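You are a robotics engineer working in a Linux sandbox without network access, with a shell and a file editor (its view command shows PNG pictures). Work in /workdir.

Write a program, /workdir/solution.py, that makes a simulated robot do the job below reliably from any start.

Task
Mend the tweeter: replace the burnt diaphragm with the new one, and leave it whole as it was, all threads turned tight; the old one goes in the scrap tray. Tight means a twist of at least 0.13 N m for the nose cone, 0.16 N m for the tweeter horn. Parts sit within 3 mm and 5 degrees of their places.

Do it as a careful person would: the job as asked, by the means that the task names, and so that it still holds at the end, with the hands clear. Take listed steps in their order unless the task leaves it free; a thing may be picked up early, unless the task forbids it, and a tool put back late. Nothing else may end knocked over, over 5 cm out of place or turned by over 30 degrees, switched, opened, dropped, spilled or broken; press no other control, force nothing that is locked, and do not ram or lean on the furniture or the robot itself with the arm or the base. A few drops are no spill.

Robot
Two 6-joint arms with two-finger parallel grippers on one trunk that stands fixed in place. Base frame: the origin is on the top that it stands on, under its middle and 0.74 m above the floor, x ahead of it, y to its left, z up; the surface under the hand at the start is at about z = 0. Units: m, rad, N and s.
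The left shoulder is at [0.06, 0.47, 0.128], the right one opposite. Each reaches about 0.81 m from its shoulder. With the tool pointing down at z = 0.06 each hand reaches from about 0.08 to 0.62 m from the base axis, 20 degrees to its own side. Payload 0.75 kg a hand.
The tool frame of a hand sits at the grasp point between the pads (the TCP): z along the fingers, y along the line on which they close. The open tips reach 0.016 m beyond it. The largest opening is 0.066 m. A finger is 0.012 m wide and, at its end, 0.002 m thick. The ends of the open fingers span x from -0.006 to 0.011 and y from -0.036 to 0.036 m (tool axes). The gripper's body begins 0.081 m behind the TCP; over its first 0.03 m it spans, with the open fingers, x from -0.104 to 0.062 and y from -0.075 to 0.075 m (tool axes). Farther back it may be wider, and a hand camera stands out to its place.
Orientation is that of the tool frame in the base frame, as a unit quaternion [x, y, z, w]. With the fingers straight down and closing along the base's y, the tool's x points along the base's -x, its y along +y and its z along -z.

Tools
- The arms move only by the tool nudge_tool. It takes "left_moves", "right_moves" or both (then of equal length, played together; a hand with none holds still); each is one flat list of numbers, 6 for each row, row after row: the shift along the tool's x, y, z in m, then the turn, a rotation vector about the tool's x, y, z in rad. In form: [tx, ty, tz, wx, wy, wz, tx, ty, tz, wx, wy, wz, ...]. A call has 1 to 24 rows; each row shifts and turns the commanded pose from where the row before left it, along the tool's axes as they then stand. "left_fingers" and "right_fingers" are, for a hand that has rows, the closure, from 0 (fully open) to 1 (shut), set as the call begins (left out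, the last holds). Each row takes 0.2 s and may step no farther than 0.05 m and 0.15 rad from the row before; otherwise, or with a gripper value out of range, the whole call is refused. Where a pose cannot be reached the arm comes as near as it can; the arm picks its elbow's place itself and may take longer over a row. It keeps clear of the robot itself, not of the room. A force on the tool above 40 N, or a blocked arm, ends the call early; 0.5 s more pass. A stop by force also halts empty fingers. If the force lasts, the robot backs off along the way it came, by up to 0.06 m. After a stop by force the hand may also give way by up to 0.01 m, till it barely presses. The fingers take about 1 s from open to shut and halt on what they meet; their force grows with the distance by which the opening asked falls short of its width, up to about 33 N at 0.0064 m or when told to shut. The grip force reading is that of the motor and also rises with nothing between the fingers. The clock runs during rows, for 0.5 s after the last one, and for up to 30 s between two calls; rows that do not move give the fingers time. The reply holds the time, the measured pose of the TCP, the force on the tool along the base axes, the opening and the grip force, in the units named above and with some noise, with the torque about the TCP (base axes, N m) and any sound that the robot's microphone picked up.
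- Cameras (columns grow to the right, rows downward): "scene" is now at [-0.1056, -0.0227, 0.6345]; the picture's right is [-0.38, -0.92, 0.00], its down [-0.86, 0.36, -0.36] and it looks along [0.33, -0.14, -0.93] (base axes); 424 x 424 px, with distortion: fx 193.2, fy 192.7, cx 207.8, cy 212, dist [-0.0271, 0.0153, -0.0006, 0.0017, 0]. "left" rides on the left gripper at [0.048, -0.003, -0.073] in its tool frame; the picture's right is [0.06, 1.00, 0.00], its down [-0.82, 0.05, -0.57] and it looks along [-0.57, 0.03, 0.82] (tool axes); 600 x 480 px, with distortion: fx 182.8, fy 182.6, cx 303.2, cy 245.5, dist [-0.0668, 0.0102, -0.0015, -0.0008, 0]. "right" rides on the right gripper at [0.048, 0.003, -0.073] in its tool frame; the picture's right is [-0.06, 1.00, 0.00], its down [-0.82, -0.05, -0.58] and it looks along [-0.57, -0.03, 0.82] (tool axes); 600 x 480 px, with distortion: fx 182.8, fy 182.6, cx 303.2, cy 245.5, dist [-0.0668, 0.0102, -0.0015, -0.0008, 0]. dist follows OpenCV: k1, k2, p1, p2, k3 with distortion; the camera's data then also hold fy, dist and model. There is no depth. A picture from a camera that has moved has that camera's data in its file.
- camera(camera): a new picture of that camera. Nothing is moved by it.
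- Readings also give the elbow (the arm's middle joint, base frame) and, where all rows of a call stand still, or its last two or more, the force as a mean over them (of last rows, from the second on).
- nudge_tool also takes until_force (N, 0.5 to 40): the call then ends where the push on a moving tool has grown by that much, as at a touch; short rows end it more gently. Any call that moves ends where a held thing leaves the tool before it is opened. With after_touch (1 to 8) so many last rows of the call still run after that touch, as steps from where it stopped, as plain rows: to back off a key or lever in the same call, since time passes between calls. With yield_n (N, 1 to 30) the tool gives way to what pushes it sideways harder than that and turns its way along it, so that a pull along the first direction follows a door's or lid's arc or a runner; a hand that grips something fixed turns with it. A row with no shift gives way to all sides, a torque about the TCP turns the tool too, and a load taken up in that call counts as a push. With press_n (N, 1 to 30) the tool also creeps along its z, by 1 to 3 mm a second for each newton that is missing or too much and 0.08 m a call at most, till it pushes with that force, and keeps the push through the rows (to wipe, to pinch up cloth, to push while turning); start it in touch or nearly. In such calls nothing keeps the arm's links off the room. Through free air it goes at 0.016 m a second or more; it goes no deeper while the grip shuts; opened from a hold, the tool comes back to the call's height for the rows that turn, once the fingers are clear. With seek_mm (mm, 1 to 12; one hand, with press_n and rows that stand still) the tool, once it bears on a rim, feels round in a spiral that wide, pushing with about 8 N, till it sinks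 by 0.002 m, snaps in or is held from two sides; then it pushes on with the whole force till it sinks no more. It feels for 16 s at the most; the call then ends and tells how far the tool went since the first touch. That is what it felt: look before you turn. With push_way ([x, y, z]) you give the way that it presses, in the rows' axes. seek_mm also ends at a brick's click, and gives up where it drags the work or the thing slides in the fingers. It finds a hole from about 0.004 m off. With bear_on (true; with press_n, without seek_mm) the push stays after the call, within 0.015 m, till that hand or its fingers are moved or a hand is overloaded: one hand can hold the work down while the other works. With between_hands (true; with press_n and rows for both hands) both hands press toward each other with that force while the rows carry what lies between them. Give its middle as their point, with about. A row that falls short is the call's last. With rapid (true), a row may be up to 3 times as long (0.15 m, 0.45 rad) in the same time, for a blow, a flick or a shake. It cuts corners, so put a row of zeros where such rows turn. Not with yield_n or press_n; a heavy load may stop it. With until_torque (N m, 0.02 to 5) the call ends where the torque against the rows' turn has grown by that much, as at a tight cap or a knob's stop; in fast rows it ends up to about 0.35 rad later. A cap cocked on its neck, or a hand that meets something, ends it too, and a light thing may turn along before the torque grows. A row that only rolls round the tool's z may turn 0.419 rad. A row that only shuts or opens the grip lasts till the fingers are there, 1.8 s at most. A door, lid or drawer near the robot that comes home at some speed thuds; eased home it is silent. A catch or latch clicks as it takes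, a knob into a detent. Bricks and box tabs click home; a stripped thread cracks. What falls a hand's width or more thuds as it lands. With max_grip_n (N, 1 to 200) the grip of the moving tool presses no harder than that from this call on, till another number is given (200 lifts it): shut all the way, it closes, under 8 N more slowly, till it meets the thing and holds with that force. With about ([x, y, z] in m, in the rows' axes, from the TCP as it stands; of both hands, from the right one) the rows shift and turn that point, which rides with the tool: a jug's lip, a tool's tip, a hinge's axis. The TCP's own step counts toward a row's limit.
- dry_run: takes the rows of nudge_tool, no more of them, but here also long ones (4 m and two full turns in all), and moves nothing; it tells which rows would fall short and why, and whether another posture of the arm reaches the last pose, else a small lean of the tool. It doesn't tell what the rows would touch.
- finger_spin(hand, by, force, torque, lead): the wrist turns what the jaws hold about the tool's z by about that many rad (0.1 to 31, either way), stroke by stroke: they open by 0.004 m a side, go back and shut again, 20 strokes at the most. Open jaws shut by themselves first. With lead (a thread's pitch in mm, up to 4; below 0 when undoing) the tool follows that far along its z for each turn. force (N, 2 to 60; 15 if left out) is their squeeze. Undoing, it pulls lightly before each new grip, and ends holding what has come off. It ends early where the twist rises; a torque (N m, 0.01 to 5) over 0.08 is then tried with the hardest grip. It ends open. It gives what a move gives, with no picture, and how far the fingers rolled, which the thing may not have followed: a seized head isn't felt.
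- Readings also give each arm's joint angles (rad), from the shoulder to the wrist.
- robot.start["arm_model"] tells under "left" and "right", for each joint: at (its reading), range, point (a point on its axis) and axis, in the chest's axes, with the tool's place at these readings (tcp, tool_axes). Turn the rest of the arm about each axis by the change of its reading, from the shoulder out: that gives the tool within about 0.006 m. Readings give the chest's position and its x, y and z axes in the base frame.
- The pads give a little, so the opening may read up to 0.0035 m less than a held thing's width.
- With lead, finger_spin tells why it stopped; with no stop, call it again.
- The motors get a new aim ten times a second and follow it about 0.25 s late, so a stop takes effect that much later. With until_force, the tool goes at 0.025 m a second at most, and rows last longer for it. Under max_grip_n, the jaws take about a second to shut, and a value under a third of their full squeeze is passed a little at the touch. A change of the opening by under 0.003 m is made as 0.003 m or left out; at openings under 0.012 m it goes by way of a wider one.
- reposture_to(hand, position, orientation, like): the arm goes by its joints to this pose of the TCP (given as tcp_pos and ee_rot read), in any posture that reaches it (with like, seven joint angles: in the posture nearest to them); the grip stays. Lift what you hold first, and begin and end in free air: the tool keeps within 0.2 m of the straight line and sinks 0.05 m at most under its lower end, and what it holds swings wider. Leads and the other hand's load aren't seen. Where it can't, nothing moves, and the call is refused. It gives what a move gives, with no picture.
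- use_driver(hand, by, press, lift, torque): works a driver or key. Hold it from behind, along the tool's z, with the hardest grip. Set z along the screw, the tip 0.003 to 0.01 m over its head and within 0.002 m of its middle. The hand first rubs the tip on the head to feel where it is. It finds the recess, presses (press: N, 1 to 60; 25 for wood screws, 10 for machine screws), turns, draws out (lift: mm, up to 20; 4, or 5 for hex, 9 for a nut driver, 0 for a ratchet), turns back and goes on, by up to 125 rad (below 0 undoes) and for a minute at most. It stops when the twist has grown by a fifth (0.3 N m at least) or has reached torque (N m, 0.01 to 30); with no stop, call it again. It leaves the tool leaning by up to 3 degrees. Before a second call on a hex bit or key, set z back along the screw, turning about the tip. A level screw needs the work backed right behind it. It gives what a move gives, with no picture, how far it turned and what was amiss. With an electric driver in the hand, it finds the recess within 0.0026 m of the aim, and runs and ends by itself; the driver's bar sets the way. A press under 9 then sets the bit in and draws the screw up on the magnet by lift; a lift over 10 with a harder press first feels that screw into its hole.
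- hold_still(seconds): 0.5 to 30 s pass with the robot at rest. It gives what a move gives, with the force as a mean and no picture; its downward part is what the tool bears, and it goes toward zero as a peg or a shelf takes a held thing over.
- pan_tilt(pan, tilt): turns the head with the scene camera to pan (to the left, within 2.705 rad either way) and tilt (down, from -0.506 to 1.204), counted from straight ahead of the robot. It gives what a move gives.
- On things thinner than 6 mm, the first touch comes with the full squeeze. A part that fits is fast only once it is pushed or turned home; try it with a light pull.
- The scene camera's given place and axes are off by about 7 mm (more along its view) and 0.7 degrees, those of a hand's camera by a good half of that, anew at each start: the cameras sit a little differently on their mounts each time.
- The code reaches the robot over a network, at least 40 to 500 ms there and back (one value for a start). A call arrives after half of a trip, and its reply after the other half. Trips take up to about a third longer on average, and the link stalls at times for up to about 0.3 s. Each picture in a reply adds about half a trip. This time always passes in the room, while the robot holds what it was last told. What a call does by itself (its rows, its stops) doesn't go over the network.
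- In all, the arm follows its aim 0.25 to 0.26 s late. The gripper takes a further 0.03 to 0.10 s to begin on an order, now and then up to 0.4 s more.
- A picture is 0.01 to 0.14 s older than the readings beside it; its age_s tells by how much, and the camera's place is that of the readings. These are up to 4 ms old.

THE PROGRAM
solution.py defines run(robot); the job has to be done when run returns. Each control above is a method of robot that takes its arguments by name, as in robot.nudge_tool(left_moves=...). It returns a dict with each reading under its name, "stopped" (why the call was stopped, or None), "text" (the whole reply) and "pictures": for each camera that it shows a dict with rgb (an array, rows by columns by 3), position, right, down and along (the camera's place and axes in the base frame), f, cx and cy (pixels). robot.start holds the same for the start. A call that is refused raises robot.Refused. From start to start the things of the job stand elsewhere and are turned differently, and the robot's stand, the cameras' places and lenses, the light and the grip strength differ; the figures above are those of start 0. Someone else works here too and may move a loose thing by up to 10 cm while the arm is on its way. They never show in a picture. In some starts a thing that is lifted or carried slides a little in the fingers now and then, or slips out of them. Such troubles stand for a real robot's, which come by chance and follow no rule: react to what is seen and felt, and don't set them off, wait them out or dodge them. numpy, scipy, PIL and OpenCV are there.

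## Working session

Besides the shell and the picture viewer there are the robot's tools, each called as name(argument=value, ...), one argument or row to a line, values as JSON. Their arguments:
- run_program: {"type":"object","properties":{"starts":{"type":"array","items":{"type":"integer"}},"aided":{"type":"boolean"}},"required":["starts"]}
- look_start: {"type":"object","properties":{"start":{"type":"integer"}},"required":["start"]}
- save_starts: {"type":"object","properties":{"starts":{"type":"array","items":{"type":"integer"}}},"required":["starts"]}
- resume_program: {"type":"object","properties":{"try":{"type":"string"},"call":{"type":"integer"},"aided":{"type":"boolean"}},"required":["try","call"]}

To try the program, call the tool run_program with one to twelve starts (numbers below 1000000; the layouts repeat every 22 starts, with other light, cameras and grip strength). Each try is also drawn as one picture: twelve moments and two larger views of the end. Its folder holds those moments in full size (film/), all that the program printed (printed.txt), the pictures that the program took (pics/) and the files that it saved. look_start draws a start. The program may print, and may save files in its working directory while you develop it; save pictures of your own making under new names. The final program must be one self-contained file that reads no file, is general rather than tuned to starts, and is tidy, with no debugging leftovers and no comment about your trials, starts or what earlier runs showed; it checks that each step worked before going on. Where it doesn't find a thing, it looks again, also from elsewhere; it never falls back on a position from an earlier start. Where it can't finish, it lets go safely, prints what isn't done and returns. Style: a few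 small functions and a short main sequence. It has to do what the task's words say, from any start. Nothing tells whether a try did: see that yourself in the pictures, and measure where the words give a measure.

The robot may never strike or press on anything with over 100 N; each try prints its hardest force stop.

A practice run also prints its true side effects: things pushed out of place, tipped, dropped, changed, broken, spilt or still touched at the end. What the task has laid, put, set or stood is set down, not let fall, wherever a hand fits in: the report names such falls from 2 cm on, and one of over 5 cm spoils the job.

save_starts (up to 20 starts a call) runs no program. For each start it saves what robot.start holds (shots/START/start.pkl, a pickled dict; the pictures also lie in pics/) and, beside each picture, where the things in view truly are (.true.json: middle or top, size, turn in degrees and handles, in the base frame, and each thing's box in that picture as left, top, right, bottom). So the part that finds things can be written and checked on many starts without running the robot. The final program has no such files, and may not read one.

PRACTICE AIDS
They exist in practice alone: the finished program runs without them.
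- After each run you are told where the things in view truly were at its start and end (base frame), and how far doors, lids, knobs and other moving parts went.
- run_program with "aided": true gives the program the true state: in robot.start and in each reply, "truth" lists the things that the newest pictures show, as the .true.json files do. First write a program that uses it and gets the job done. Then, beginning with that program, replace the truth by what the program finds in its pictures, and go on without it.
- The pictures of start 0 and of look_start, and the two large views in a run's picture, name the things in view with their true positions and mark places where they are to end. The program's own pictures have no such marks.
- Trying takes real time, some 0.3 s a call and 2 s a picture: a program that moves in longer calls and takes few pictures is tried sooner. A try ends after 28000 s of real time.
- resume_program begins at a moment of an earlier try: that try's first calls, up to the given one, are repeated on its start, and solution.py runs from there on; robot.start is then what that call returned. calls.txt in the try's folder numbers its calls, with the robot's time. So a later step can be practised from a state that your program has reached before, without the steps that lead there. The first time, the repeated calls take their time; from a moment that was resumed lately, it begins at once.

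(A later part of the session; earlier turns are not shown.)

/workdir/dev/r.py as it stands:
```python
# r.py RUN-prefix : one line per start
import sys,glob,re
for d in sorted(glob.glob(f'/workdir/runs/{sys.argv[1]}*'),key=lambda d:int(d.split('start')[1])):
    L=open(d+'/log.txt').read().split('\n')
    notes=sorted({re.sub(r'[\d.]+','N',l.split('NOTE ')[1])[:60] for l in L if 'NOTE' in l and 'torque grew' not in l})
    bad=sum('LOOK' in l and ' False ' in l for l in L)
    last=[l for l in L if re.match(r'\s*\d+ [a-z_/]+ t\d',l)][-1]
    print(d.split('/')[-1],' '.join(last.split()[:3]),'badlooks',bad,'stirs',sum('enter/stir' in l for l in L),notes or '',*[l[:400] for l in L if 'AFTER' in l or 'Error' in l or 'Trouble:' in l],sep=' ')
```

run_program(
  starts=[100,101,102,103,104,105,106,107,108,110,112,113],
  aided=true,
)

```text
start 100: the program ran to its end; ended at 481 s after 234 calls; force stops 0; side effects: tw dome is still touched; picture: runs/022_start100/film.png
truly, at the start (base frame, m): tweeter magnet middle [0.227, -0.036, 0.037], turned -89.0 degrees; new diaphragm middle [0.11, 0.165, 0.016], turned -104.0 degrees; nose cone middle [0.227, -0.036, 0.082], turned -89.0 degrees; tweeter horn middle [0.227, -0.036, 0.067], turned -89.0 degrees; burnt diaphragm middle [0.227, -0.036, 0.047], turned -89.0 degrees; scrap top [0.193, -0.241, 0.004], turned -90.0 degrees; tweeter leaflet middle [0.406, 0.006, 0.133], turned -90.0 degrees; scrap tray middle [0.193, -0.241, 0.014], turned -90.0 degrees; peg board middle [0.136, 0.219, 0.008], turned -104.0 degrees
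truly, at the end (base frame, m): tweeter magnet middle [0.223, -0.039, 0.037], turned -89.0 degrees; new diaphragm middle [0.223, -0.038, 0.053], turned -171.0 degrees; nose cone middle [0.321, -0.426, 0.016], turned -129.0 degrees; tweeter horn middle [0.38, -0.362, 0.027], turned -86.0 degrees; burnt diaphragm middle [0.195, -0.242, 0.012], turned -16.0 degrees; scrap top [0.193, -0.241, 0.004], turned -90.0 degrees; tweeter leaflet middle [0.406, 0.006, 0.133], turned -90.0 degrees; scrap tray middle [0.193, -0.241, 0.014], turned -90.0 degrees; blue t-shirt middle [0.367, 0.478, 0.044], its own corners (two of the hem, then the upper outer ends) [[0.359, 0.572, 0.003], [0.386, 0.468, 0.002], [0.239, 0.559, 0.012], [0.427, 0.547, 0.001]], the middle of its top edge [0.336, 0.368, 0.005], 12% lying open; peg board middle [0.14, 0.216, 0.008], turned -104.0 degrees
the new diaphragm does not go home

start 101: the program ran to its end; ended at 827 s after 355 calls; force stops 0; side effects: none; picture: runs/022_start101/film.png
truly, at the start (base frame, m): tweeter magnet middle [0.16, -0.053, 0.037], turned -82.0 degrees; new diaphragm middle [0.103, 0.13, 0.016], turned -36.0 degrees; brass bush middle [0.16, -0.053, 0.06], turned -82.0 degrees; nose cone middle [0.16, -0.053, 0.082], turned -82.0 degrees; tweeter horn middle [0.16, -0.053, 0.067], turned -82.0 degrees; burnt diaphragm middle [0.16, -0.053, 0.047], turned -82.0 degrees; scrap top [0.193, -0.274, 0.004], turned -112.0 degrees; tweeter leaflet middle [0.399, -0.068, 0.133], turned -91.0 degrees; peg board middle [0.161, 0.192, 0.008], turned -67.0 degrees; scrap tray middle [0.193, -0.274, 0.014], turned -112.0 degrees; blue t-shirt middle [0.367, 0.428, 0.044], its own corners (two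 of the hem, then the upper outer ends) [[0.359, 0.522, 0.003], [0.386, 0.418, 0.002], [0.239, 0.509, 0.012], [0.427, 0.497, 0.001]], the middle of its top edge [0.336, 0.318, 0.005], 12% lying open
truly, at the end (base frame, m): tweeter magnet middle [0.153, -0.065, 0.037], turned -79.0 degrees; new diaphragm middle [0.153, -0.065, 0.047], turned -102.0 degrees; nose cone middle [0.153, -0.065, 0.082], turned 176.0 degrees; tweeter horn middle [0.153, -0.065, 0.067], turned 139.0 degrees; burnt diaphragm middle [0.191, -0.274, 0.012], turned -3.0 degrees; scrap top [0.193, -0.274, 0.004], turned -112.0 degrees; blue t-shirt middle [0.367, 0.428, 0.044], its own corners (two of the hem, then the upper outer ends) [[0.359, 0.522, 0.003], [0.386, 0.418, 0.002], [0.239, 0.509, 0.012], [0.427, 0.497, 0.001]], the middle of its top edge [0.336, 0.318, 0.005], 12% lying open; scrap tray middle [0.193, -0.274, 0.014], turned -112.0 degrees; peg board middle [0.161, 0.192, 0.008], turned -67.0 degrees; tweeter leaflet middle [0.399, -0.068, 0.133], turned -91.0 degrees

start 102: the program ran to its end; ended at 917 s after 409 calls; force stops 0; side effects: none; picture: runs/022_start102/film.png
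truly, at the start (base frame, m): tweeter magnet middle [0.144, -0.003, 0.037], turned -109.0 degrees; new diaphragm middle [0.157, 0.193, 0.016], turned 150.0 degrees; brass bush middle [0.144, -0.003, 0.06], turned -109.0 degrees; nose cone middle [0.144, -0.003, 0.082], turned -109.0 degrees; tweeter horn middle [0.144, -0.003, 0.067], turned -109.0 degrees; burnt diaphragm middle [0.144, -0.003, 0.047], turned -109.0 degrees; scrap top [0.21, -0.234, 0.004], turned -117.0 degrees; tweeter leaflet middle [0.407, -0.035, 0.133], turned -91.0 degrees; scrap tray middle [0.21, -0.234, 0.014], turned -117.0 degrees; peg board middle [0.111, 0.249, 0.008], turned -96.0 degrees
truly, at the end (base frame, m): tweeter magnet middle [0.146, -0.017, 0.037], turned -113.0 degrees; new diaphragm middle [0.147, -0.017, 0.047], turned -144.0 degrees; nose cone middle [0.146, -0.017, 0.082], turned 4.0 degrees; tweeter horn middle [0.146, -0.017, 0.067], turned 118.0 degrees; burnt diaphragm middle [0.21, -0.233, 0.012], turned -48.0 degrees; scrap top [0.21, -0.234, 0.004], turned -117.0 degrees; blue t-shirt middle [0.368, 0.528, 0.044], its own corners (two of the hem, then the upper outer ends) [[0.36, 0.622, 0.003], [0.386, 0.518, 0.002], [0.239, 0.609, 0.012], [0.427, 0.597, 0.001]], the middle of its top edge [0.336, 0.418, 0.005], 12% lying open; scrap tray middle [0.21, -0.234, 0.014], turned -117.0 degrees; peg board middle [0.111, 0.249, 0.008], turned -96.0 degrees; tweeter leaflet middle [0.407, -0.035, 0.133], turned -91.0 degrees

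start 103: the program ran to its end; ended at 816 s after 367 calls; force stops 0; side effects: none; picture: runs/022_start103/film.png
truly, at the start (base frame, m): tweeter magnet middle [0.139, -0.022, 0.037], turned -78.0 degrees; new diaphragm middle [0.181, 0.228, 0.016], turned -3.0 degrees; brass bush middle [0.139, -0.022, 0.06], turned -78.0 degrees; nose cone middle [0.139, -0.022, 0.082], turned -78.0 degrees; tweeter horn middle [0.139, -0.022, 0.067], turned -78.0 degrees; burnt diaphragm middle [0.139, -0.022, 0.047], turned -78.0 degrees; scrap top [0.205, -0.218, 0.004], turned -123.0 degrees; tweeter leaflet middle [0.401, 0.068, 0.133], turned -91.0 degrees; scrap tray middle [0.205, -0.218, 0.014], turned -123.0 degrees; peg board middle [0.15, 0.223, 0.008], turned -60.0 degrees
truly, at the end (base frame, m): tweeter magnet middle [0.133, -0.032, 0.037], turned -73.0 degrees; new diaphragm middle [0.133, -0.031, 0.047], turned 58.0 degrees; nose cone middle [0.133, -0.032, 0.082], turned -175.0 degrees; tweeter horn middle [0.133, -0.032, 0.067], turned 151.0 degrees; burnt diaphragm middle [0.204, -0.216, 0.012], turned -1.0 degrees; scrap top [0.205, -0.217, 0.004], turned -123.0 degrees; blue t-shirt middle [0.368, 0.528, 0.044], its own corners (two of the hem, then the upper outer ends) [[0.36, 0.622, 0.003], [0.386, 0.518, 0.002], [0.239, 0.609, 0.012], [0.427, 0.597, 0.001]], the middle of its top edge [0.336, 0.418, 0.005], 12% lying open; scrap tray middle [0.205, -0.217, 0.014], turned -123.0 degrees; peg board middle [0.15, 0.223, 0.008], turned -60.0 degrees; tweeter leaflet middle [0.401, 0.068, 0.133], turned -91.0 degrees

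start 104: the program ran to its end; ended at 818 s after 367 calls; force stops 0; side effects: none; picture: runs/022_start104/film.png
truly, at the start (base frame, m): tweeter magnet middle [0.182, -0.057, 0.037], turned -83.0 degrees; new diaphragm middle [0.139, 0.149, 0.014], turned 85.0 degrees; nose cone middle [0.182, -0.057, 0.082], turned -83.0 degrees; tweeter horn middle [0.182, -0.057, 0.067], turned -83.0 degrees; burnt diaphragm middle [0.182, -0.057, 0.047], turned -83.0 degrees; scrap top [0.14, -0.255, 0.004], turned -61.0 degrees; tweeter leaflet middle [0.393, -0.021, 0.133], turned -86.0 degrees; scrap tray middle [0.14, -0.255, 0.014], turned -61.0 degrees; peg board middle [0.14, 0.257, 0.008], turned -82.0 degrees
truly, at the end (base frame, m): tweeter magnet middle [0.175, -0.073, 0.037], turned -82.0 degrees; new diaphragm middle [0.175, -0.072, 0.047], turned 15.0 degrees; nose cone middle [0.175, -0.073, 0.082], turned -18.0 degrees; tweeter horn middle [0.175, -0.073, 0.067], turned 133.0 degrees; burnt diaphragm middle [0.143, -0.256, 0.012], turned 14.0 degrees; scrap top [0.14, -0.255, 0.004], turned -61.0 degrees; blue t-shirt middle [0.368, 0.528, 0.044], its own corners (two of the hem, then the upper outer ends) [[0.36, 0.622, 0.003], [0.386, 0.518, 0.002], [0.239, 0.609, 0.012], [0.427, 0.597, 0.001]], the middle of its top edge [0.336, 0.418, 0.005], 12% lying open; scrap tray middle [0.14, -0.255, 0.014], turned -61.0 degrees; peg board middle [0.14, 0.257, 0.008], turned -82.0 degrees; tweeter leaflet middle [0.393, -0.021, 0.133], turned -86.0 degrees

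start 105: the program ran to its end; ended at 530 s after 224 calls; force stops 0; side effects: tw dome is still touched; picture: runs/022_start105/film.png
truly, at the start (base frame, m): tweeter magnet middle [0.203, -0.012, 0.037], turned -100.0 degrees; new diaphragm middle [0.092, 0.161, 0.016], turned -155.0 degrees; brass bush middle [0.203, -0.012, 0.06], turned -100.0 degrees; nose cone middle [0.203, -0.012, 0.082], turned -100.0 degrees; tweeter horn middle [0.203, -0.012, 0.067], turned -100.0 degrees; burnt diaphragm middle [0.203, -0.012, 0.047], turned -100.0 degrees; scrap top [0.154, -0.215, 0.004], turned -60.0 degrees; tweeter leaflet middle [0.4, -0.004, 0.133], turned -88.0 degrees; scrap tray middle [0.154, -0.215, 0.014], turned -60.0 degrees; peg board middle [0.154, 0.229, 0.008], turned -106.0 degrees
truly, at the end (base frame, m): tweeter magnet middle [0.203, -0.016, 0.037], turned -101.0 degrees; new diaphragm middle [0.203, -0.016, 0.051], turned 151.0 degrees; brass bush middle [0.318, -0.444, 0.006], turned -95.0 degrees; tweeter horn middle [0.333, -0.366, 0.027], turned -92.0 degrees; burnt diaphragm middle [0.153, -0.209, 0.012], turned -149.0 degrees; scrap top [0.154, -0.215, 0.004], turned -60.0 degrees; tweeter leaflet middle [0.4, -0.004, 0.133], turned -88.0 degrees; scrap tray middle [0.154, -0.215, 0.014], turned -60.0 degrees; blue t-shirt middle [0.367, 0.528, 0.044], its own corners (two of the hem, then the upper outer ends) [[0.359, 0.622, 0.003], [0.386, 0.518, 0.002], [0.239, 0.609, 0.012], [0.427, 0.597, 0.001]], the middle of its top edge [0.336, 0.418, 0.005], 12% lying open; peg board middle [0.154, 0.229, 0.008], turned -106.0 degrees
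the new diaphragm does not go home

start 106: the program ran to its end; ended at 274 s after 135 calls; force stops 1, the hardest at 40 N; side effects: none; picture: runs/022_start106/film.png
truly, at the start (base frame, m): tweeter magnet middle [0.148, 0.011, 0.037], turned -71.0 degrees; new diaphragm middle [0.145, 0.246, 0.016], turned -103.0 degrees; brass bush middle [0.148, 0.011, 0.06], turned -71.0 degrees; nose cone middle [0.148, 0.011, 0.082], turned -71.0 degrees; tweeter horn middle [0.148, 0.011, 0.067], turned -71.0 degrees; burnt diaphragm middle [0.148, 0.011, 0.047], turned -71.0 degrees; scrap top [0.13, -0.226, 0.004], turned -69.0 degrees; tweeter leaflet middle [0.403, 0.117, 0.133], turned -91.0 degrees; peg board middle [0.136, 0.246, 0.008], turned -91.0 degrees; scrap tray middle [0.13, -0.226, 0.014], turned -69.0 degrees; blue t-shirt middle [0.368, 0.528, 0.044], its own corners (two of the hem, then the upper outer ends) [[0.36, 0.622, 0.003], [0.386, 0.518, 0.002], [0.239, 0.609, 0.012], [0.427, 0.597, 0.001]], the middle of its top edge [0.336, 0.418, 0.005], 12% lying open
truly, at the end (base frame, m): tweeter magnet middle [0.143, 0.003, 0.037], turned -69.0 degrees; new diaphragm middle [0.145, 0.246, 0.016], turned -103.0 degrees; brass bush middle [0.348, -0.319, 0.006], turned -43.0 degrees; nose cone middle [0.431, -0.251, 0.016], turned -97.0 degrees; tweeter horn middle [0.349, -0.238, 0.027], turned -65.0 degrees; burnt diaphragm middle [0.142, 0.003, 0.048], turned -69.0 degrees; scrap top [0.13, -0.226, 0.004], turned -69.0 degrees; scrap tray middle [0.13, -0.226, 0.014], turned -69.0 degrees; blue t-shirt middle [0.368, 0.528, 0.044], its own corners (two of the hem, then the upper outer ends) [[0.36, 0.622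, 0.003], [0.386, 0.518, 0.002], [0.239, 0.609, 0.012], [0.427, 0.597, 0.001]], the middle of its top edge [0.336, 0.418, 0.005], 12% lying open; peg board middle [0.136, 0.246, 0.008], turned -91.0 degrees; tweeter leaflet middle [0.403, 0.117, 0.133], turned -91.0 degrees
stopped in row 1 (right hand): the force on the tool passed its limit at 40 N (the reading

start 107: the program ran to its end; ended at 870 s after 370 calls; force stops 0; side effects: none; picture: runs/022_start107/film.png
truly, at the start (base frame, m): tweeter magnet middle [0.18, -0.027, 0.037], turned -112.0 degrees; new diaphragm middle [0.164, 0.153, 0.016], turned -134.0 degrees; nose cone middle [0.18, -0.027, 0.082], turned -112.0 degrees; tweeter horn middle [0.18, -0.027, 0.067], turned -112.0 degrees; scrap top [0.147, -0.22, 0.004], turned -113.0 degrees; tweeter leaflet middle [0.391, 0.072, 0.133], turned -92.0 degrees; scrap tray middle [0.147, -0.22, 0.014], turned -113.0 degrees; peg board middle [0.166, 0.247, 0.008], turned -90.0 degrees
truly, at the end (base frame, m): tweeter magnet middle [0.161, -0.045, 0.037], turned -108.0 degrees; new diaphragm middle [0.161, -0.044, 0.047], turned 171.0 degrees; nose cone middle [0.161, -0.045, 0.082], turned -44.0 degrees; tweeter horn middle [0.161, -0.045, 0.067], turned 124.0 degrees; burnt diaphragm middle [0.146, -0.216, 0.012], turned -150.0 degrees; scrap top [0.147, -0.22, 0.004], turned -113.0 degrees; blue t-shirt middle [0.368, 0.528, 0.044], its own corners (two of the hem, then the upper outer ends) [[0.36, 0.622, 0.003], [0.386, 0.518, 0.002], [0.239, 0.609, 0.012], [0.427, 0.597, 0.001]], the middle of its top edge [0.336, 0.418, 0.005], 12% lying open; peg board middle [0.166, 0.247, 0.008], turned -90.0 degrees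; scrap tray middle [0.147, -0.22, 0.014], turned -113.0 degrees; tweeter leaflet middle [0.391, 0.072, 0.133], turned -92.0 degrees

start 108: the program ran to its end; ended at 361 s after 171 calls; force stops 0; side effects: none; picture: runs/022_start108/film.png
truly, at the start (base frame, m): tweeter magnet middle [0.164, -0.015, 0.037], turned -37.0 degrees; new diaphragm middle [0.091, 0.226, 0.016], turned 38.0 degrees; nose cone middle [0.164, -0.015, 0.082], turned -37.0 degrees; tweeter horn middle [0.164, -0.015, 0.067], turned -37.0 degrees; scrap top [0.114, -0.241, 0.004], turned -108.0 degrees; tweeter leaflet middle [0.403, 0.026, 0.133], turned -93.0 degrees; peg board middle [0.159, 0.246, 0.008], turned -64.0 degrees; scrap tray middle [0.114, -0.241, 0.014], turned -108.0 degrees
truly, at the end (base frame, m): tweeter magnet middle [0.16, -0.018, 0.037], turned -37.0 degrees; new diaphragm middle [0.091, 0.226, 0.016], turned 38.0 degrees; brass bush middle [0.314, -0.412, 0.006], turned -14.0 degrees; nose cone middle [0.388, -0.347, 0.016], turned -73.0 degrees; tweeter horn middle [0.311, -0.33, 0.027], turned -23.0 degrees; burnt diaphragm middle [0.111, -0.238, 0.012], turned 48.0 degrees; scrap top [0.114, -0.241, 0.004], turned -108.0 degrees; scrap tray middle [0.114, -0.241, 0.014], turned -108.0 degrees; blue t-shirt middle [0.368, 0.528, 0.044], its own corners (two of the hem, then the upper outer ends) [[0.36, 0.622, 0.003], [0.386, 0.518, 0.002], [0.239, 0.609, 0.012], [0.427, 0.597, 0.001]], the middle of its top edge [0.336, 0.418, 0.005], 12% lying open; peg board middle [0.159, 0.246, 0.008], turned -64.0 degrees; tweeter leaflet middle [0.403, 0.026, 0.133], turned -93.0 degrees
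stopped in row 8 (right hand): the arm was blocked; the commanded pose is now the measured

start 110: the program ran to its end; ended at 817 s after 374 calls; force stops 0; side effects: none; picture: runs/022_start110/film.png
truly, at the start (base frame, m): tweeter magnet middle [0.16, -0.122, 0.037], turned -87.0 degrees; new diaphragm middle [0.166, 0.067, 0.016], turned 160.0 degrees; nose cone middle [0.16, -0.122, 0.082], turned -87.0 degrees; tweeter horn middle [0.16, -0.122, 0.067], turned -87.0 degrees; scrap top [0.123, -0.292, 0.004], turned -93.0 degrees; blue t-shirt middle [0.367, 0.428, 0.044], its own corners (two of the hem, then the upper outer ends) [[0.359, 0.522, 0.003], [0.386, 0.418, 0.002], [0.239, 0.509, 0.012], [0.427, 0.497, 0.001]], the middle of its top edge [0.336, 0.318, 0.005], 12% lying open; scrap tray middle [0.123, -0.292, 0.014], turned -93.0 degrees; tweeter leaflet middle [0.395, -0.11, 0.133], turned -91.0 degrees
truly, at the end (base frame, m): tweeter magnet middle [0.159, -0.136, 0.037], turned -91.0 degrees; new diaphragm middle [0.16, -0.136, 0.047], turned 96.0 degrees; nose cone middle [0.159, -0.136, 0.082], turned -28.0 degrees; tweeter horn middle [0.159, -0.136, 0.067], turned 135.0 degrees; burnt diaphragm middle [0.122, -0.293, 0.012], turned 25.0 degrees; scrap top [0.123, -0.292, 0.004], turned -93.0 degrees; blue t-shirt middle [0.367, 0.428, 0.044], its own corners (two of the hem, then the upper outer ends) [[0.359, 0.522, 0.003], [0.386, 0.418, 0.002], [0.239, 0.509, 0.012], [0.427, 0.497, 0.001]], the middle of its top edge [0.336, 0.318, 0.005], 12% lying open; scrap tray middle [0.123, -0.292, 0.014], turned -93.0 degrees; tweeter leaflet middle [0.395, -0.11, 0.133], turned -91.0 degrees; peg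 board middle [0.108, 0.173, 0.008], turned -102.0 degrees

start 112: the program ran to its end; ended at 850 s after 369 calls; force stops 0; side effects: none; picture: runs/022_start112/film.png
truly, at the start (base frame, m): tweeter magnet middle [0.151, -0.031, 0.037], turned -84.0 degrees; new diaphragm middle [0.219, 0.165, 0.016], turned 16.0 degrees; nose cone middle [0.151, -0.031, 0.082], turned -84.0 degrees; tweeter horn middle [0.151, -0.031, 0.067], turned -84.0 degrees; scrap top [0.136, -0.223, 0.004], turned -108.0 degrees; tweeter leaflet middle [0.388, 0.024, 0.133], turned -89.0 degrees; scrap tray middle [0.136, -0.223, 0.014], turned -108.0 degrees; peg board middle [0.171, 0.253, 0.008], turned -94.0 degrees
truly, at the end (base frame, m): tweeter magnet middle [0.149, -0.041, 0.037], turned -85.0 degrees; new diaphragm middle [0.149, -0.041, 0.047], turned -25.0 degrees; nose cone middle [0.149, -0.041, 0.082], turned -37.0 degrees; tweeter horn middle [0.149, -0.041, 0.067], turned 137.0 degrees; burnt diaphragm middle [0.136, -0.221, 0.012], turned -131.0 degrees; scrap top [0.136, -0.223, 0.004], turned -108.0 degrees; blue t-shirt middle [0.368, 0.528, 0.044], its own corners (two of the hem, then the upper outer ends) [[0.36, 0.622, 0.003], [0.386, 0.518, 0.002], [0.239, 0.609, 0.012], [0.427, 0.597, 0.001]], the middle of its top edge [0.336, 0.418, 0.005], 12% lying open; peg board middle [0.171, 0.253, 0.008], turned -94.0 degrees; scrap tray middle [0.136, -0.223, 0.014], turned -108.0 degrees; tweeter leaflet middle [0.388, 0.024, 0.133], turned -89.0 degrees

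start 113: the program ran to its end; ended at 824 s after 351 calls; force stops 0; side effects: none; picture: runs/022_start113/film.png
truly, at the start (base frame, m): tweeter magnet middle [0.165, -0.072, 0.037], turned -102.0 degrees; new diaphragm middle [0.174, 0.121, 0.016], turned 0.0 degrees; nose cone middle [0.165, -0.072, 0.082], turned -102.0 degrees; tweeter horn middle [0.165, -0.072, 0.067], turned -102.0 degrees; scrap top [0.202, -0.316, 0.004], turned -97.0 degrees; blue t-shirt middle [0.368, 0.428, 0.044], its own corners (two of the hem, then the upper outer ends) [[0.36, 0.522, 0.003], [0.386, 0.418, 0.002], [0.239, 0.509, 0.012], [0.427, 0.497, 0.001]], the middle of its top edge [0.336, 0.318, 0.005], 12% lying open; scrap tray middle [0.202, -0.316, 0.014], turned -97.0 degrees; tweeter leaflet middle [0.384, -0.036, 0.133], turned -87.0 degrees
truly, at the end (base frame, m): tweeter magnet middle [0.166, -0.086, 0.037], turned -107.0 degrees; new diaphragm middle [0.166, -0.085, 0.047], turned -67.0 degrees; nose cone middle [0.166, -0.086, 0.082], turned 149.0 degrees; tweeter horn middle [0.166, -0.086, 0.067], turned 127.0 degrees; burnt diaphragm middle [0.199, -0.314, 0.012], turned -28.0 degrees; scrap top [0.202, -0.316, 0.004], turned -97.0 degrees; blue t-shirt middle [0.368, 0.428, 0.044], its own corners (two of the hem, then the upper outer ends) [[0.36, 0.522, 0.003], [0.386, 0.418, 0.002], [0.239, 0.509, 0.012], [0.427, 0.497, 0.001]], the middle of its top edge [0.336, 0.318, 0.005], 12% lying open; scrap tray middle [0.202, -0.316, 0.014], turned -97.0 degrees; peg board middle [0.115, 0.171, 0.008], turned -94.0 degrees; tweeter leaflet middle [0.384, -0.036, 0.133], turned -87.0 degrees
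```

```bash
cd /workdir; python3 dev/r.py 022 | sed -E 's/ [0-9]+ AFTER.*//; s/<run_path>.*//' | cut -c1-230; show(){ awk -v a=$2 -v b=$3 '$1>=a && $1<=b' runs/$1/log.txt | grep -v "FIT\|LOOK" | sed -E 's/ q6 [^ ]+//; s/ Tz [^ ]+//; s/ y[0-9]+ t/ t/; s/ my.*STOP/ STOP/; s/ my-?[0-9]+//; s/^ *([0-9]+) [a-z_]+\/([a-z_]+\/[a-z]+)/\1 \2/' | cut -c1-210; }; show 022_start100 222 230; echo; show 022_start105 212 220; echo; show 022_start106 125 131; echo; show 022_start108 163 167
```

```text
022_start100 229 put_on/slide_home/stir t478 badlooks 0 stirs 3  
022_start101 355 rest/travel/settle t827 badlooks 0 stirs 4 
022_start102 409 rest/travel/settle t917 badlooks 0 stirs 6 
022_start103 367 rest/travel/settle t816 badlooks 0 stirs 6 
022_start104 367 rest/travel/settle t818 badlooks 0 stirs 4 ['the right upper arm leant on something, up to N N']
022_start105 219 put_on/slide_home/stir t525 badlooks 0 stirs 1  
022_start106 131 set_down/open t271 badlooks 0 stirs 0 ['stops so far: N, the hardest at N N stopped in row N (right '] 
022_start107 370 rest/travel/settle t870 badlooks 0 stirs 4 
022_start108 167 rest/travel t358 badlooks 0 stirs 0 ['the right upper arm leant on something, up to N N hardest pr'] 
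022_start110 374 rest/travel/settle t817 badlooks 0 stirs 4 
022_start112 369 rest/travel/settle t850 badlooks 0 stirs 4 ['the right upper arm leant on something, up to N N']
022_start113 351 rest/travel/settle t824 badlooks 0 stirs 4 
223 enter/settle t464 r foot [0.1 -0.7 77.4] lag [0.2 -0.7 -0.6] tilt [-0.3 0] F [-0.2 1.4 -1.8] w 38.6 21.1 TRUE new  [1 -1 76.5] t1  
225 enter/stir t469 r foot [-1.1 0.9 71.4] lag [0.8 0.7 1.4] tilt [0.1 0.4] F [1 0.4 -0.1] w 38.6 21.8 TRUE new  [0 1 70.5] t1  
227 slide_home/glide t471 r foot [-0.6 1.3 59.6] lag [1.6 1.9 10] tilt [0.1 0.1] F [-1.7 -1.2 3.5] w 38.6 21.4 TRUE new  [0 1 58.5] t0  
228 slide_home/glide t472 r foot [-1.1 1.2 47.4] lag [0.7 2 11.8] tilt [0 0] F [-0.4 -1.1 9.6] w 38.6 22 TRUE new  [0 1 46.5] t1  
229 slide_home/stir t478 r foot [-1.1 0.8 45.9] lag [-0.1 -0.6 8.9] tilt [0.3 0.4] F [-3.2 -6.8 6] w 38.6 21.5 TRUE new  [0 1 45.5] t3  

213 enter/settle t509 r foot [0.1 -0.1 77.8] lag [0 0 -1.2] tilt [0.1 -0.3] F [1.7 3.6 -0.3] w 39.1 22.5 TRUE new  [1 -1 77.5] t0  
215 enter/stir t515 r foot [-0.8 0.2 70.9] lag [-0.6 0 0.9] tilt [-0.4 0.3] F [-0.2 -2.4 -0.7] w 39.1 22.5 TRUE new  [0 0 70.5] t1  
217 slide_home/glide t517 r foot [-0.2 0.6 58.3] lag [1.5 1.9 9.4] tilt [0.1 0.3] F [0.5 0.9 2.6] w 39.1 22.4 TRUE new  [1 0 57.5] t1  
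218 slide_home/glide t519 r foot [-0.4 0.8 46.6] lag [1.3 2.2 12.8] tilt [0.2 0.3] F [0.4 -0.7 8.7] w 39.1 22.7 TRUE new  [0 1 46.5] t1  
219 slide_home/stir t525 r foot [-0.6 0.5 44.9] lag [-0.1 -0.5 7.9] tilt [-0.3 0.5] F [-0.8 -3.3 3.1] w 39.1 22.9 TRUE new  [0 0 44.5] t1  

125 travel t258 r foot [198.9 -313.6 43.3] lag [0.7 5.4 3.3] tilt [0 1.6] F [1.2 -0.5 2.3] w 14 32.6 TRUE bush [204 -315 38.5] t1  
126 travel/settle t261 r foot [196.3 -315.6 38.4] lag [-1.8 3.5 -1.6] tilt [-0.5 1.3] F [2.6 1.5 -0.4] w 14 33.1 TRUE bush [201 -317 33.5] t1  
127 set_down/settle t265 r foot [196.9 -320.6 11.3] lag [-1.3 -1.1 -0.7] tilt [-0.2 0] F [-0.6 -0.6 -0.5] w 14 32 TRUE bush [201 -322 6.5] t1  
128 set_down/settle t268 r foot [198.1 -319.5 11.4] lag [0 0 -0.6] tilt [-0.2 0] F [0.8 0.7 -2.7] w 14 32.9 TRUE bush [203 -321 6.5] t1  
129 set_down/glide t270 r foot [199.9 -319.8 4.8] lag [4.9 1.3 14.5] tilt [0.3 -0.1] F [-4.1 -4 22.6] w 14 32.9 TRUE bush [204 -321 0.5] t0  
131 set_down/open t271 r tcp [202.9 -323.4 19.4] lag [0 0 0] tilt [0.4 -0.3] F [-0.6 0 -1.4] w 27.2 0.1 TRUE bush [204 -321 0.5] t0 STOP stopped in row 1 (right hand): the force on the tool passed its limit at 

164 set_down/open t353 r tcp [-49.9 -219.7 22] lag [2 3 3] tilt [0.1 -0.4] F [0.6 0.9 2.3] w 56.1 0.1 TRUE burn [-49 -220 4.5] t0  
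165 set_down/glide t355 r tcp [-48 -217.8 49.3] lag [-0.2 -1.6 -3.1] tilt [0.6 0.2] F [0.2 -0.4 -3.8] w 56.1 0.1 TRUE burn [-49 -220 4.5] t0  
167 rest/travel t358 r tcp [-10.5 -265.2 152.5] lag [0 0 0] tilt [-1.1 -1.8] F [1.1 -1.5 0.3] w 66 0.1 TRUE burn [-49 -220 4.5] t0 STOP stopped in row 8 (right hand): the arm was blocked; the commanded pose is 
```

```bash
cd /workdir; grep -H "leant" runs/022*/log.txt | sed -E 's/ lag.*NOTE//; s/runs.022_//' | cut -c1-150; for d in runs/022* runs/021*; do grep -E "slide_home/stir|put_on/open" $d/log.txt | grep "TRUE new" | sed -E 's/.* lag \[[^ ]+ [^ ]+ ([^]]+)\].* F (\[[^]]+\]).*TRUE new +(\[[^]]+\]) y[0-9]+ (t[0-9]+).*/lag \1 F \2 \3 \4;/' | tr '\n' ' '; echo; done | grep .; for d in runs/022*; do echo -n "${d:14} "; grep -E "run_down/roll.*foot|tighten/roll.*foot" $d/log.txt | sed -E 's/.*(run_down|tighten)\/roll.* Tz ([^ ]+) .*TRUE (....) \[[^]]+\] y([0-9]+) t[0-9]+ my([-0-9]+) *(STOP)?.*/\1 \2 \3 \4 \6/' | awk '{if($3!=p)printf "\n   %s:",$3; p=$3; if($1=="tighten")printf " %s@%s",$2,$4; else if($5)printf " STOP%s@%s |",$2,$4; else printf " %s",$2}'; echo; done | grep -v "^1.. $"
```

```text
start104/log.txt:164 rest/travel t344 r tcp [115.4 -351.3 256.2] the right upper arm leant on something, up to 21 N
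start108/log.txt:167 rest/travel t358 r tcp [-10.5 -265.2 152.5] the right upper arm leant on something, up to 37 N hardest press of base, trunk or ar
start112/log.txt:165 rest/travel t360 r tcp [138.8 -383.4 256.4] the right upper arm leant on something, up to 10 N
lag 8.9 F [-3.2 -6.8 6] [0 1 45.5] t3; 
lag 3.6 F [-0.3 -2.6 3.8] [0 1 40.5] t0; lag 3.8 F [-0.5 -2.9 0.2] [0 1 40.5] t0; 
lag 3.7 F [0.2 0.8 2.3] [0 0 40.5] t0; lag 3.5 F [0.3 0.7 0.7] [0 0 40.5] t0; 
lag 4.2 F [0.4 1.9 1.9] [0 1 40.5] t0; lag 3.7 F [-0.7 -2 -0.4] [0 1 40.5] t0; 
lag 2.9 F [-2 -4 1] [0 1 40.5] t0; lag 2.9 F [-0.2 -1.4 -0.6] [0 1 40.5] t0; 
lag 7.9 F [-0.8 -3.3 3.1] [0 0 44.5] t1; 
lag 3.8 F [-1 -0.4 2.8] [0 1 40.5] t0; lag 3.5 F [0.3 1.5 1.3] [0 1 40.5] t0; 
lag 2.7 F [0.5 -1.2 -0.5] [0 0 40.5] t0; lag 2.8 F [0.6 -1.5 -0.1] [0 0 40.5] t0; 
lag 4.5 F [-1.3 -2.2 2.3] [0 0 40.5] t0; lag 4.5 F [0 -2.8 1.2] [0 0 40.5] t0; 
lag 3.7 F [-0.6 -3.8 3.3] [-1 0 40.5] t1; lag 3.8 F [0.3 -0.7 0.7] [-1 0 40.5] t0; 
lag 5.4 F [-0.6 -1.1 4.5] [1 0 42.5] t1; lag 5.4 F [1.1 2 1.1] [1 0 40.5] t0; 
lag 3.3 F [-0.3 0.6 3.7] [0 0 40.5] t1; lag 3.2 F [-0.6 -0.5 0.5] [0 0 40.5] t0; 
lag 4.6 F [-0.7 -3.8 7] [0 0 42.5] t0; lag 4.1 F [-0.4 -0.5 1.7] [0 0 40.5] t0; 
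lag 5.1 F [-0.6 -4.2 5.5] [0 1 40.5] t0; lag 4.8 F [1 -1.3 1.5] [0 1 40.5] t0; 
   nose: 0.14 0.03 0.1 0.06 0.13 STOP-0.24@256 | 0.26@255
   horn: 0.12 0.13 0.12 STOP-0.2@229 | 0.3@224 0.37@218
   nose: 0.04 0.08 0.12 0.05 0.12 0.13 0.1 0.12 STOP-0.24@120 | 0.23@120 0.24@119 0.35@118
   horn: 0.1 0.13 0.09 STOP-0.23@242 | 0.28@237 0.32@231
   nose: 0.07 0.09 0.06 0.1 0.09 STOP-0.26@259 | 0.22@259 0.22@258 0.34@258
   horn: 0.07 0.12 0.12 STOP-0.22@229 | 0.32@224
   nose: 0.09 0.11 0.1 0.09 0.11 STOP-0.19@66 | 0.39@64
   horn: 0.09 0.13 0.17 STOP-0.26@226 | 0.31@221 0.35@216
   nose: 0.07 0.08 0.15 0.1 0.08 STOP-0.13@64 | 0.15@64 0.06@64 0.17@64 0.3@64
   horn: 0.07 0.09 0.11 STOP-0.24@237 | 0.31@232
   nose: 0.1 0.15 0.12 0.07 0.1 STOP-0.16@64 | 0.37@63
   horn: 0.15 0.11 0.09 STOP-0.22@236 | 0.27@231 0.39@226
   nose: 0.1 0.13 0.1 0.06 0.13 STOP-0.29@49 | 0.21@49 0.28@49
   horn: 0.13 0.15 0.12 STOP-0.28@232 | 0.29@228 0.39@222
   nose: 0.11 0.12 0.11 0.09 0.08 STOP-0.2@256 | 0.34@255
   horn: 0.08 0.1 0.14 STOP-0.23@237 | 0.32@234
```

```bash
cd /workdir && wc -l dev/p*.py && cat dev/p1.py
```

```text
  233 dev/p1.py
  239 dev/p2.py
  318 dev/p3.py
  790 total
"""Mend the tweeter: take it apart, scrap the burnt diaphragm, fit the new one and screw the rest back on."""
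from collections import namedtuple
from itertools import repeat

import cv2
import numpy as np
from scipy.spatial.transform import Rotation


class Trouble(Exception):
    """A step did not work."""


# ---- Poses (4 x 4 matrices)

UP = np.array([0, 0, 1.])


def pose(turn, place):
    T = np.eye(4)
    T[:3, :3], T[:3, 3] = turn, place
    return T


def rot(vector):
    return Rotation.from_rotvec(vector).as_matrix()


def inv(T):
    return pose(T[:3, :3].T, -T[:3, :3].T @ T[:3, 3])


def apply(T, points):
    return np.asarray(points) @ T[:3, :3].T + T[:3, 3]


def moved(T, step):
    return pose(rot(step[3:]) @ T[:3, :3], T[:3, 3] + step[:3])


def gap(A, B):
    """The step that moves pose A to pose B."""
    return np.r_[(B - A)[:3, 3], Rotation.from_matrix(B[:3, :3] @ A[:3, :3].T).as_rotvec()]


def upright(place, yaw=0.):
    return pose(rot(yaw * UP), place)


def down(place, yaw=0.):
    """A tool pose with the fingers straight down."""
    return upright(place, yaw) @ np.diag([-1., 1, -1, 1])


def grid(centre, reach, step):
    x, y = np.meshgrid(*(np.arange(-r, r + step / 2, step) for r in reach * np.ones(2)))
    return centre + np.c_[x.ravel(), y.ravel(), np.zeros(x.size)]


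# ---- Edge models. A model gives, for an eye at some place in the thing's frame, short pieces of
# edge (five points each) and for each the change of colour from inside to outside; ANY takes all.

ANY = np.zeros(3)
LIGHTER = np.ones(3) / 1.8
BLUER = np.array([-1.2, 0, 1.2])
REDDER = np.array([1., -.5, -.5])
YELLOWER = np.array([1., 1, -2])


def pieces(points, count, change):
    along = np.r_[0, np.cumsum(np.linalg.norm(np.diff(points, axis=0), axis=1))]
    at = (np.arange(5 * count) + .5) / (5 * count) * along[-1]
    edges = np.stack([np.interp(at, along, c) for c in np.transpose(points)], -1)
    return edges.reshape(count, 5, 3), np.tile(change, (count, 1))


def joined(*sets):
    return tuple(np.vstack(s) for s in zip(*sets))


def circle(radius, z):
    a = np.linspace(0, 2 * np.pi, 91)
    return np.c_[radius * np.cos(a), radius * np.sin(a), np.full(91, z)]


def ring(radius, z, count, change):
    return pieces(circle(radius, z), count, change)


def oblong(a, b, z, count, change):
    corners = np.array([[a, b, z], [-a, b, z], [-a, -b, z], [a, -b, z], [a, b, z]])
    return joined(*(pieces(corners[i:i + 2], count, change) for i in range(4)))


def outline(profile, eye, count, change):
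    """The silhouette of a convex turned body whose profile is a list of (radius, height)."""
    points = np.vstack([circle(*p) for p in profile])
    rays = Rotation.align_vectors([-UP], [points.mean(0) - eye])[0].apply(points - eye)
    hull = cv2.convexHull(np.float32(rays[:, :2] / -rays[:, 2:]), returnPoints=False).ravel()
    return pieces(points[np.r_[hull, hull[0]]], count, change)


def tweeter_model(eye):
    edges, change = oblong(.08, .0625, .0125, 12, ANY)
    hidden = np.zeros(len(edges), bool)
    for radius, z in [(.046, z) for z in (.02, .03, .04)] + [(.031, z) for z in np.arange(.045, .1, .009)]:
        sight = edges[:, 2] + (eye - edges[:, 2]) * (z - .0125) / (eye[2] - .0125)
        hidden |= np.linalg.norm(sight[:, :2], axis=1) < radius
    rim, shade = joined(ring(.0426, .034, 36, LIGHTER), ring(.04, .0358, 36, -LIGHTER))
    seen = rim[:, 2, :2] @ eye[:2] < .00213
    return joined((edges[~hidden], change[~hidden]), (rim[seen], shade[seen]))


def far_tweeter_model(eye):
    edges, change = ring(.041, .036, 24, -(LIGHTER + BLUER) / 4)
    near = edges[:, 2, :2] @ eye[:2] > -.004
    return joined(ring(.023, .094, 24, LIGHTER / 6), (edges[near], change[near]))


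def far_diaphragm_model(eye):
    return ring(.021, .02, 20, -BLUER / 3)


def tray_model(eye):
    return oblong(.0635, .0485, .028, 7, -REDDER)


def finger_model(width):
    y, z = width / 2, .0155
    near, far, corner = np.array([[.0079, y + .0002, z], [-.0019, y + .0002, z], [.0079, y + .0016, z]])
    edges, change = joined(pieces(corner + np.outer([.03, .0015], [.204, .421, -1]), 6, LIGHTER / 2),
                           pieces(near + np.outer([.15, .85], far - near), 3, LIGHTER / 2),
                           pieces(far + np.outer([.0016, .04], [-.3535, .094, -1]), 8, LIGHTER / 2))
    return joined((edges, change), ((edges * [1, -1, 1])[:, ::-1], change))


# ---- Seeing

def strength(step, change):
    """How well, from 0 up, the colour steps across some edges match the expected changes."""
    light = step.mean(-1)
    either = 5 * np.hypot(light, 1.5 * np.linalg.norm(step - light[..., None], axis=-1))
    return np.where(change.any(-1), np.maximum((step * change).sum(-1), 0), either)


def normals(uv):
    along = uv[..., -1, :] - uv[..., 0, :]
    return along[..., ::-1] * [-1, 1] / (np.linalg.norm(along, axis=-1, keepdims=True) + 1e-9)


class Picture:
    def __init__(self, data):
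        self.data = data
        self.image = cv2.GaussianBlur(np.sqrt(np.float32(data['rgb']) + 4), (0, 0), .7)
        axes = Rotation.from_matrix(np.transpose([data['right'], data['down'], data['along']]))
        self.camera = pose(axes.as_matrix(), data['position'])
        self.clear = np.zeros(self.image.shape[:2], np.uint8)
        self.clear[4:-4, 4:-4] = 1

    def project(self, points):
        d, points = self.data, apply(inv(self.camera), points)
        depth = np.maximum(points[..., 2], 1e-3)
        x, y = points[..., 0] / depth, points[..., 1] / depth
        k1, k2, p1, p2, k3 = d['dist']
        r = np.minimum(x * x + y * y, 9)
        return np.stack([d['f'] * (x * k + 2 * p1 * x * y + p2 * (r + 2 * x * x)) + d['cx'],
                         d['fy'] * (y * k + p1 * (r + 2 * y * y) + 2 * p2 * x * y) + d['cy']], -1)

    def sample(self, uv, image=None):
        image = self.image if image is None else image
        flat = np.float32(uv).reshape(len(uv), -1, 2)
        return cv2.remap(image, flat, None, cv2.INTER_CUBIC).reshape(uv.shape[:-1] + image.shape[2:])

    def hide(self, uv, margin=5):
        hull = cv2.convexHull(np.int32(uv))
        cv2.fillConvexPoly(self.clear, hull, 0)
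        cv2.polylines(self.clear, [hull], True, 0, 2 * margin)

    def nearest_edges(self, uv, change, reach):
        """For each piece: the best edge within reach (pixels) across it, its normal and its strength."""
        normal, across = normals(uv), np.arange(-reach - 1, reach + 1.01, .5)
        profile = self.sample(uv[:, :, None] + across[:, None] * normal[:, None, None]).mean(1)
        s, across = strength(profile[:, 2:] - profile[:, :-2], change[:, None]), across[2:-2]
        before, here, after = s[:, :-2], s[:, 1:-1], s[:, 2:]
        peaks = here * (here >= after) * (here > before)
        best = np.arange(len(s)), np.argmax(peaks * np.exp(-(across / reach) ** 2), 1)
        shift = .25 * (before - after) / np.minimum(before - 2 * here + after, -1e-6)
        offset = np.where(peaks > 0, across + shift, 0)[best]
        return uv[:, 2] + offset[:, None] * normal, normal, np.minimum(peaks[best], 1)

    def fit(self, model, T, spread, pivot=None, reaches=(6, 4, 2, 2)):
        """Move a thing from pose T till its edges lie on the picture's. Spread is the likely shift and turn
        along the axes of the pivot pose. Gives the new pose and the share of its edges that match."""
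        pivot = T if pivot is None else pivot
        edges, change = model(apply(inv(T), self.camera[:3, 3]))
        seen = self.sample(self.project(apply(T, edges[:, 2])), self.clear) > 0
        if seen.mean() < .25:
            return T, 0.
        edges, change, x, spread = edges[seen], change[seen], np.zeros(6), np.array(spread)

        def placed(x):
            return pivot @ pose(rot(x[3:]), x[:3]) @ inv(pivot) @ T

        for reach in reaches:
            uv = self.project(apply(placed(x), edges))
            found, normal, weight = self.nearest_edges(uv, change, reach)
            miss = ((uv[:, 2] - found) * normal).sum(1)
            slope = np.transpose([((self.project(apply(placed(x + d), edges[:, 2])) - uv[:, 2]) * normal).sum(1)
                                  for d in 1e-6 * np.eye(6)]) / 1e-6
            for _ in range(4):
                k = (weight / .4) ** 2 / (1 + (miss / max(.4, reach / 4)) ** 2)
                dx = -np.linalg.solve(slope.T * k @ slope + np.diag(spread ** -2), slope.T @ (k * miss) + x / spread ** 2)
                x, miss = x + dx, miss + slope @ dx
        return placed(x), (weight * np.exp(-(miss / .8) ** 2)).sum() / max(seen.sum(), .6 * len(seen))

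    def search(self, model, places, yaws=(0.,), count=4, apart=.008):
        """The upright poses, among these places and yaws, at which a thing matches best."""
        scores = np.zeros((len(yaws), len(places)))
        for score, yaw in zip(scores, yaws):
            edges, change = model(apply(inv(upright(places.mean(0), yaw)), self.camera[:3, 3]))
            for some in np.array_split(np.arange(len(places)), len(places) // 2000 + 1):
                uv = self.project(edges[:, 1::2] @ rot(yaw * UP).T + places[some, None, None])
                middle, normal = uv.mean(-2), normals(uv)
                step = (self.sample(middle + normal) - self.sample(middle - normal)) / 2
                score[some] = np.mean(np.tanh(strength(step, change)) * self.sample(middle, self.clear), 1)
        best = []
        for _ in range(count):
            yaw, i = np.unravel_index(np.argmax(scores), scores.shape)
            best.append(upright(places[i], yaws[yaw]))
            scores[:, np.linalg.norm(places - places[i], axis=1) < apart] = -1
        return best
```

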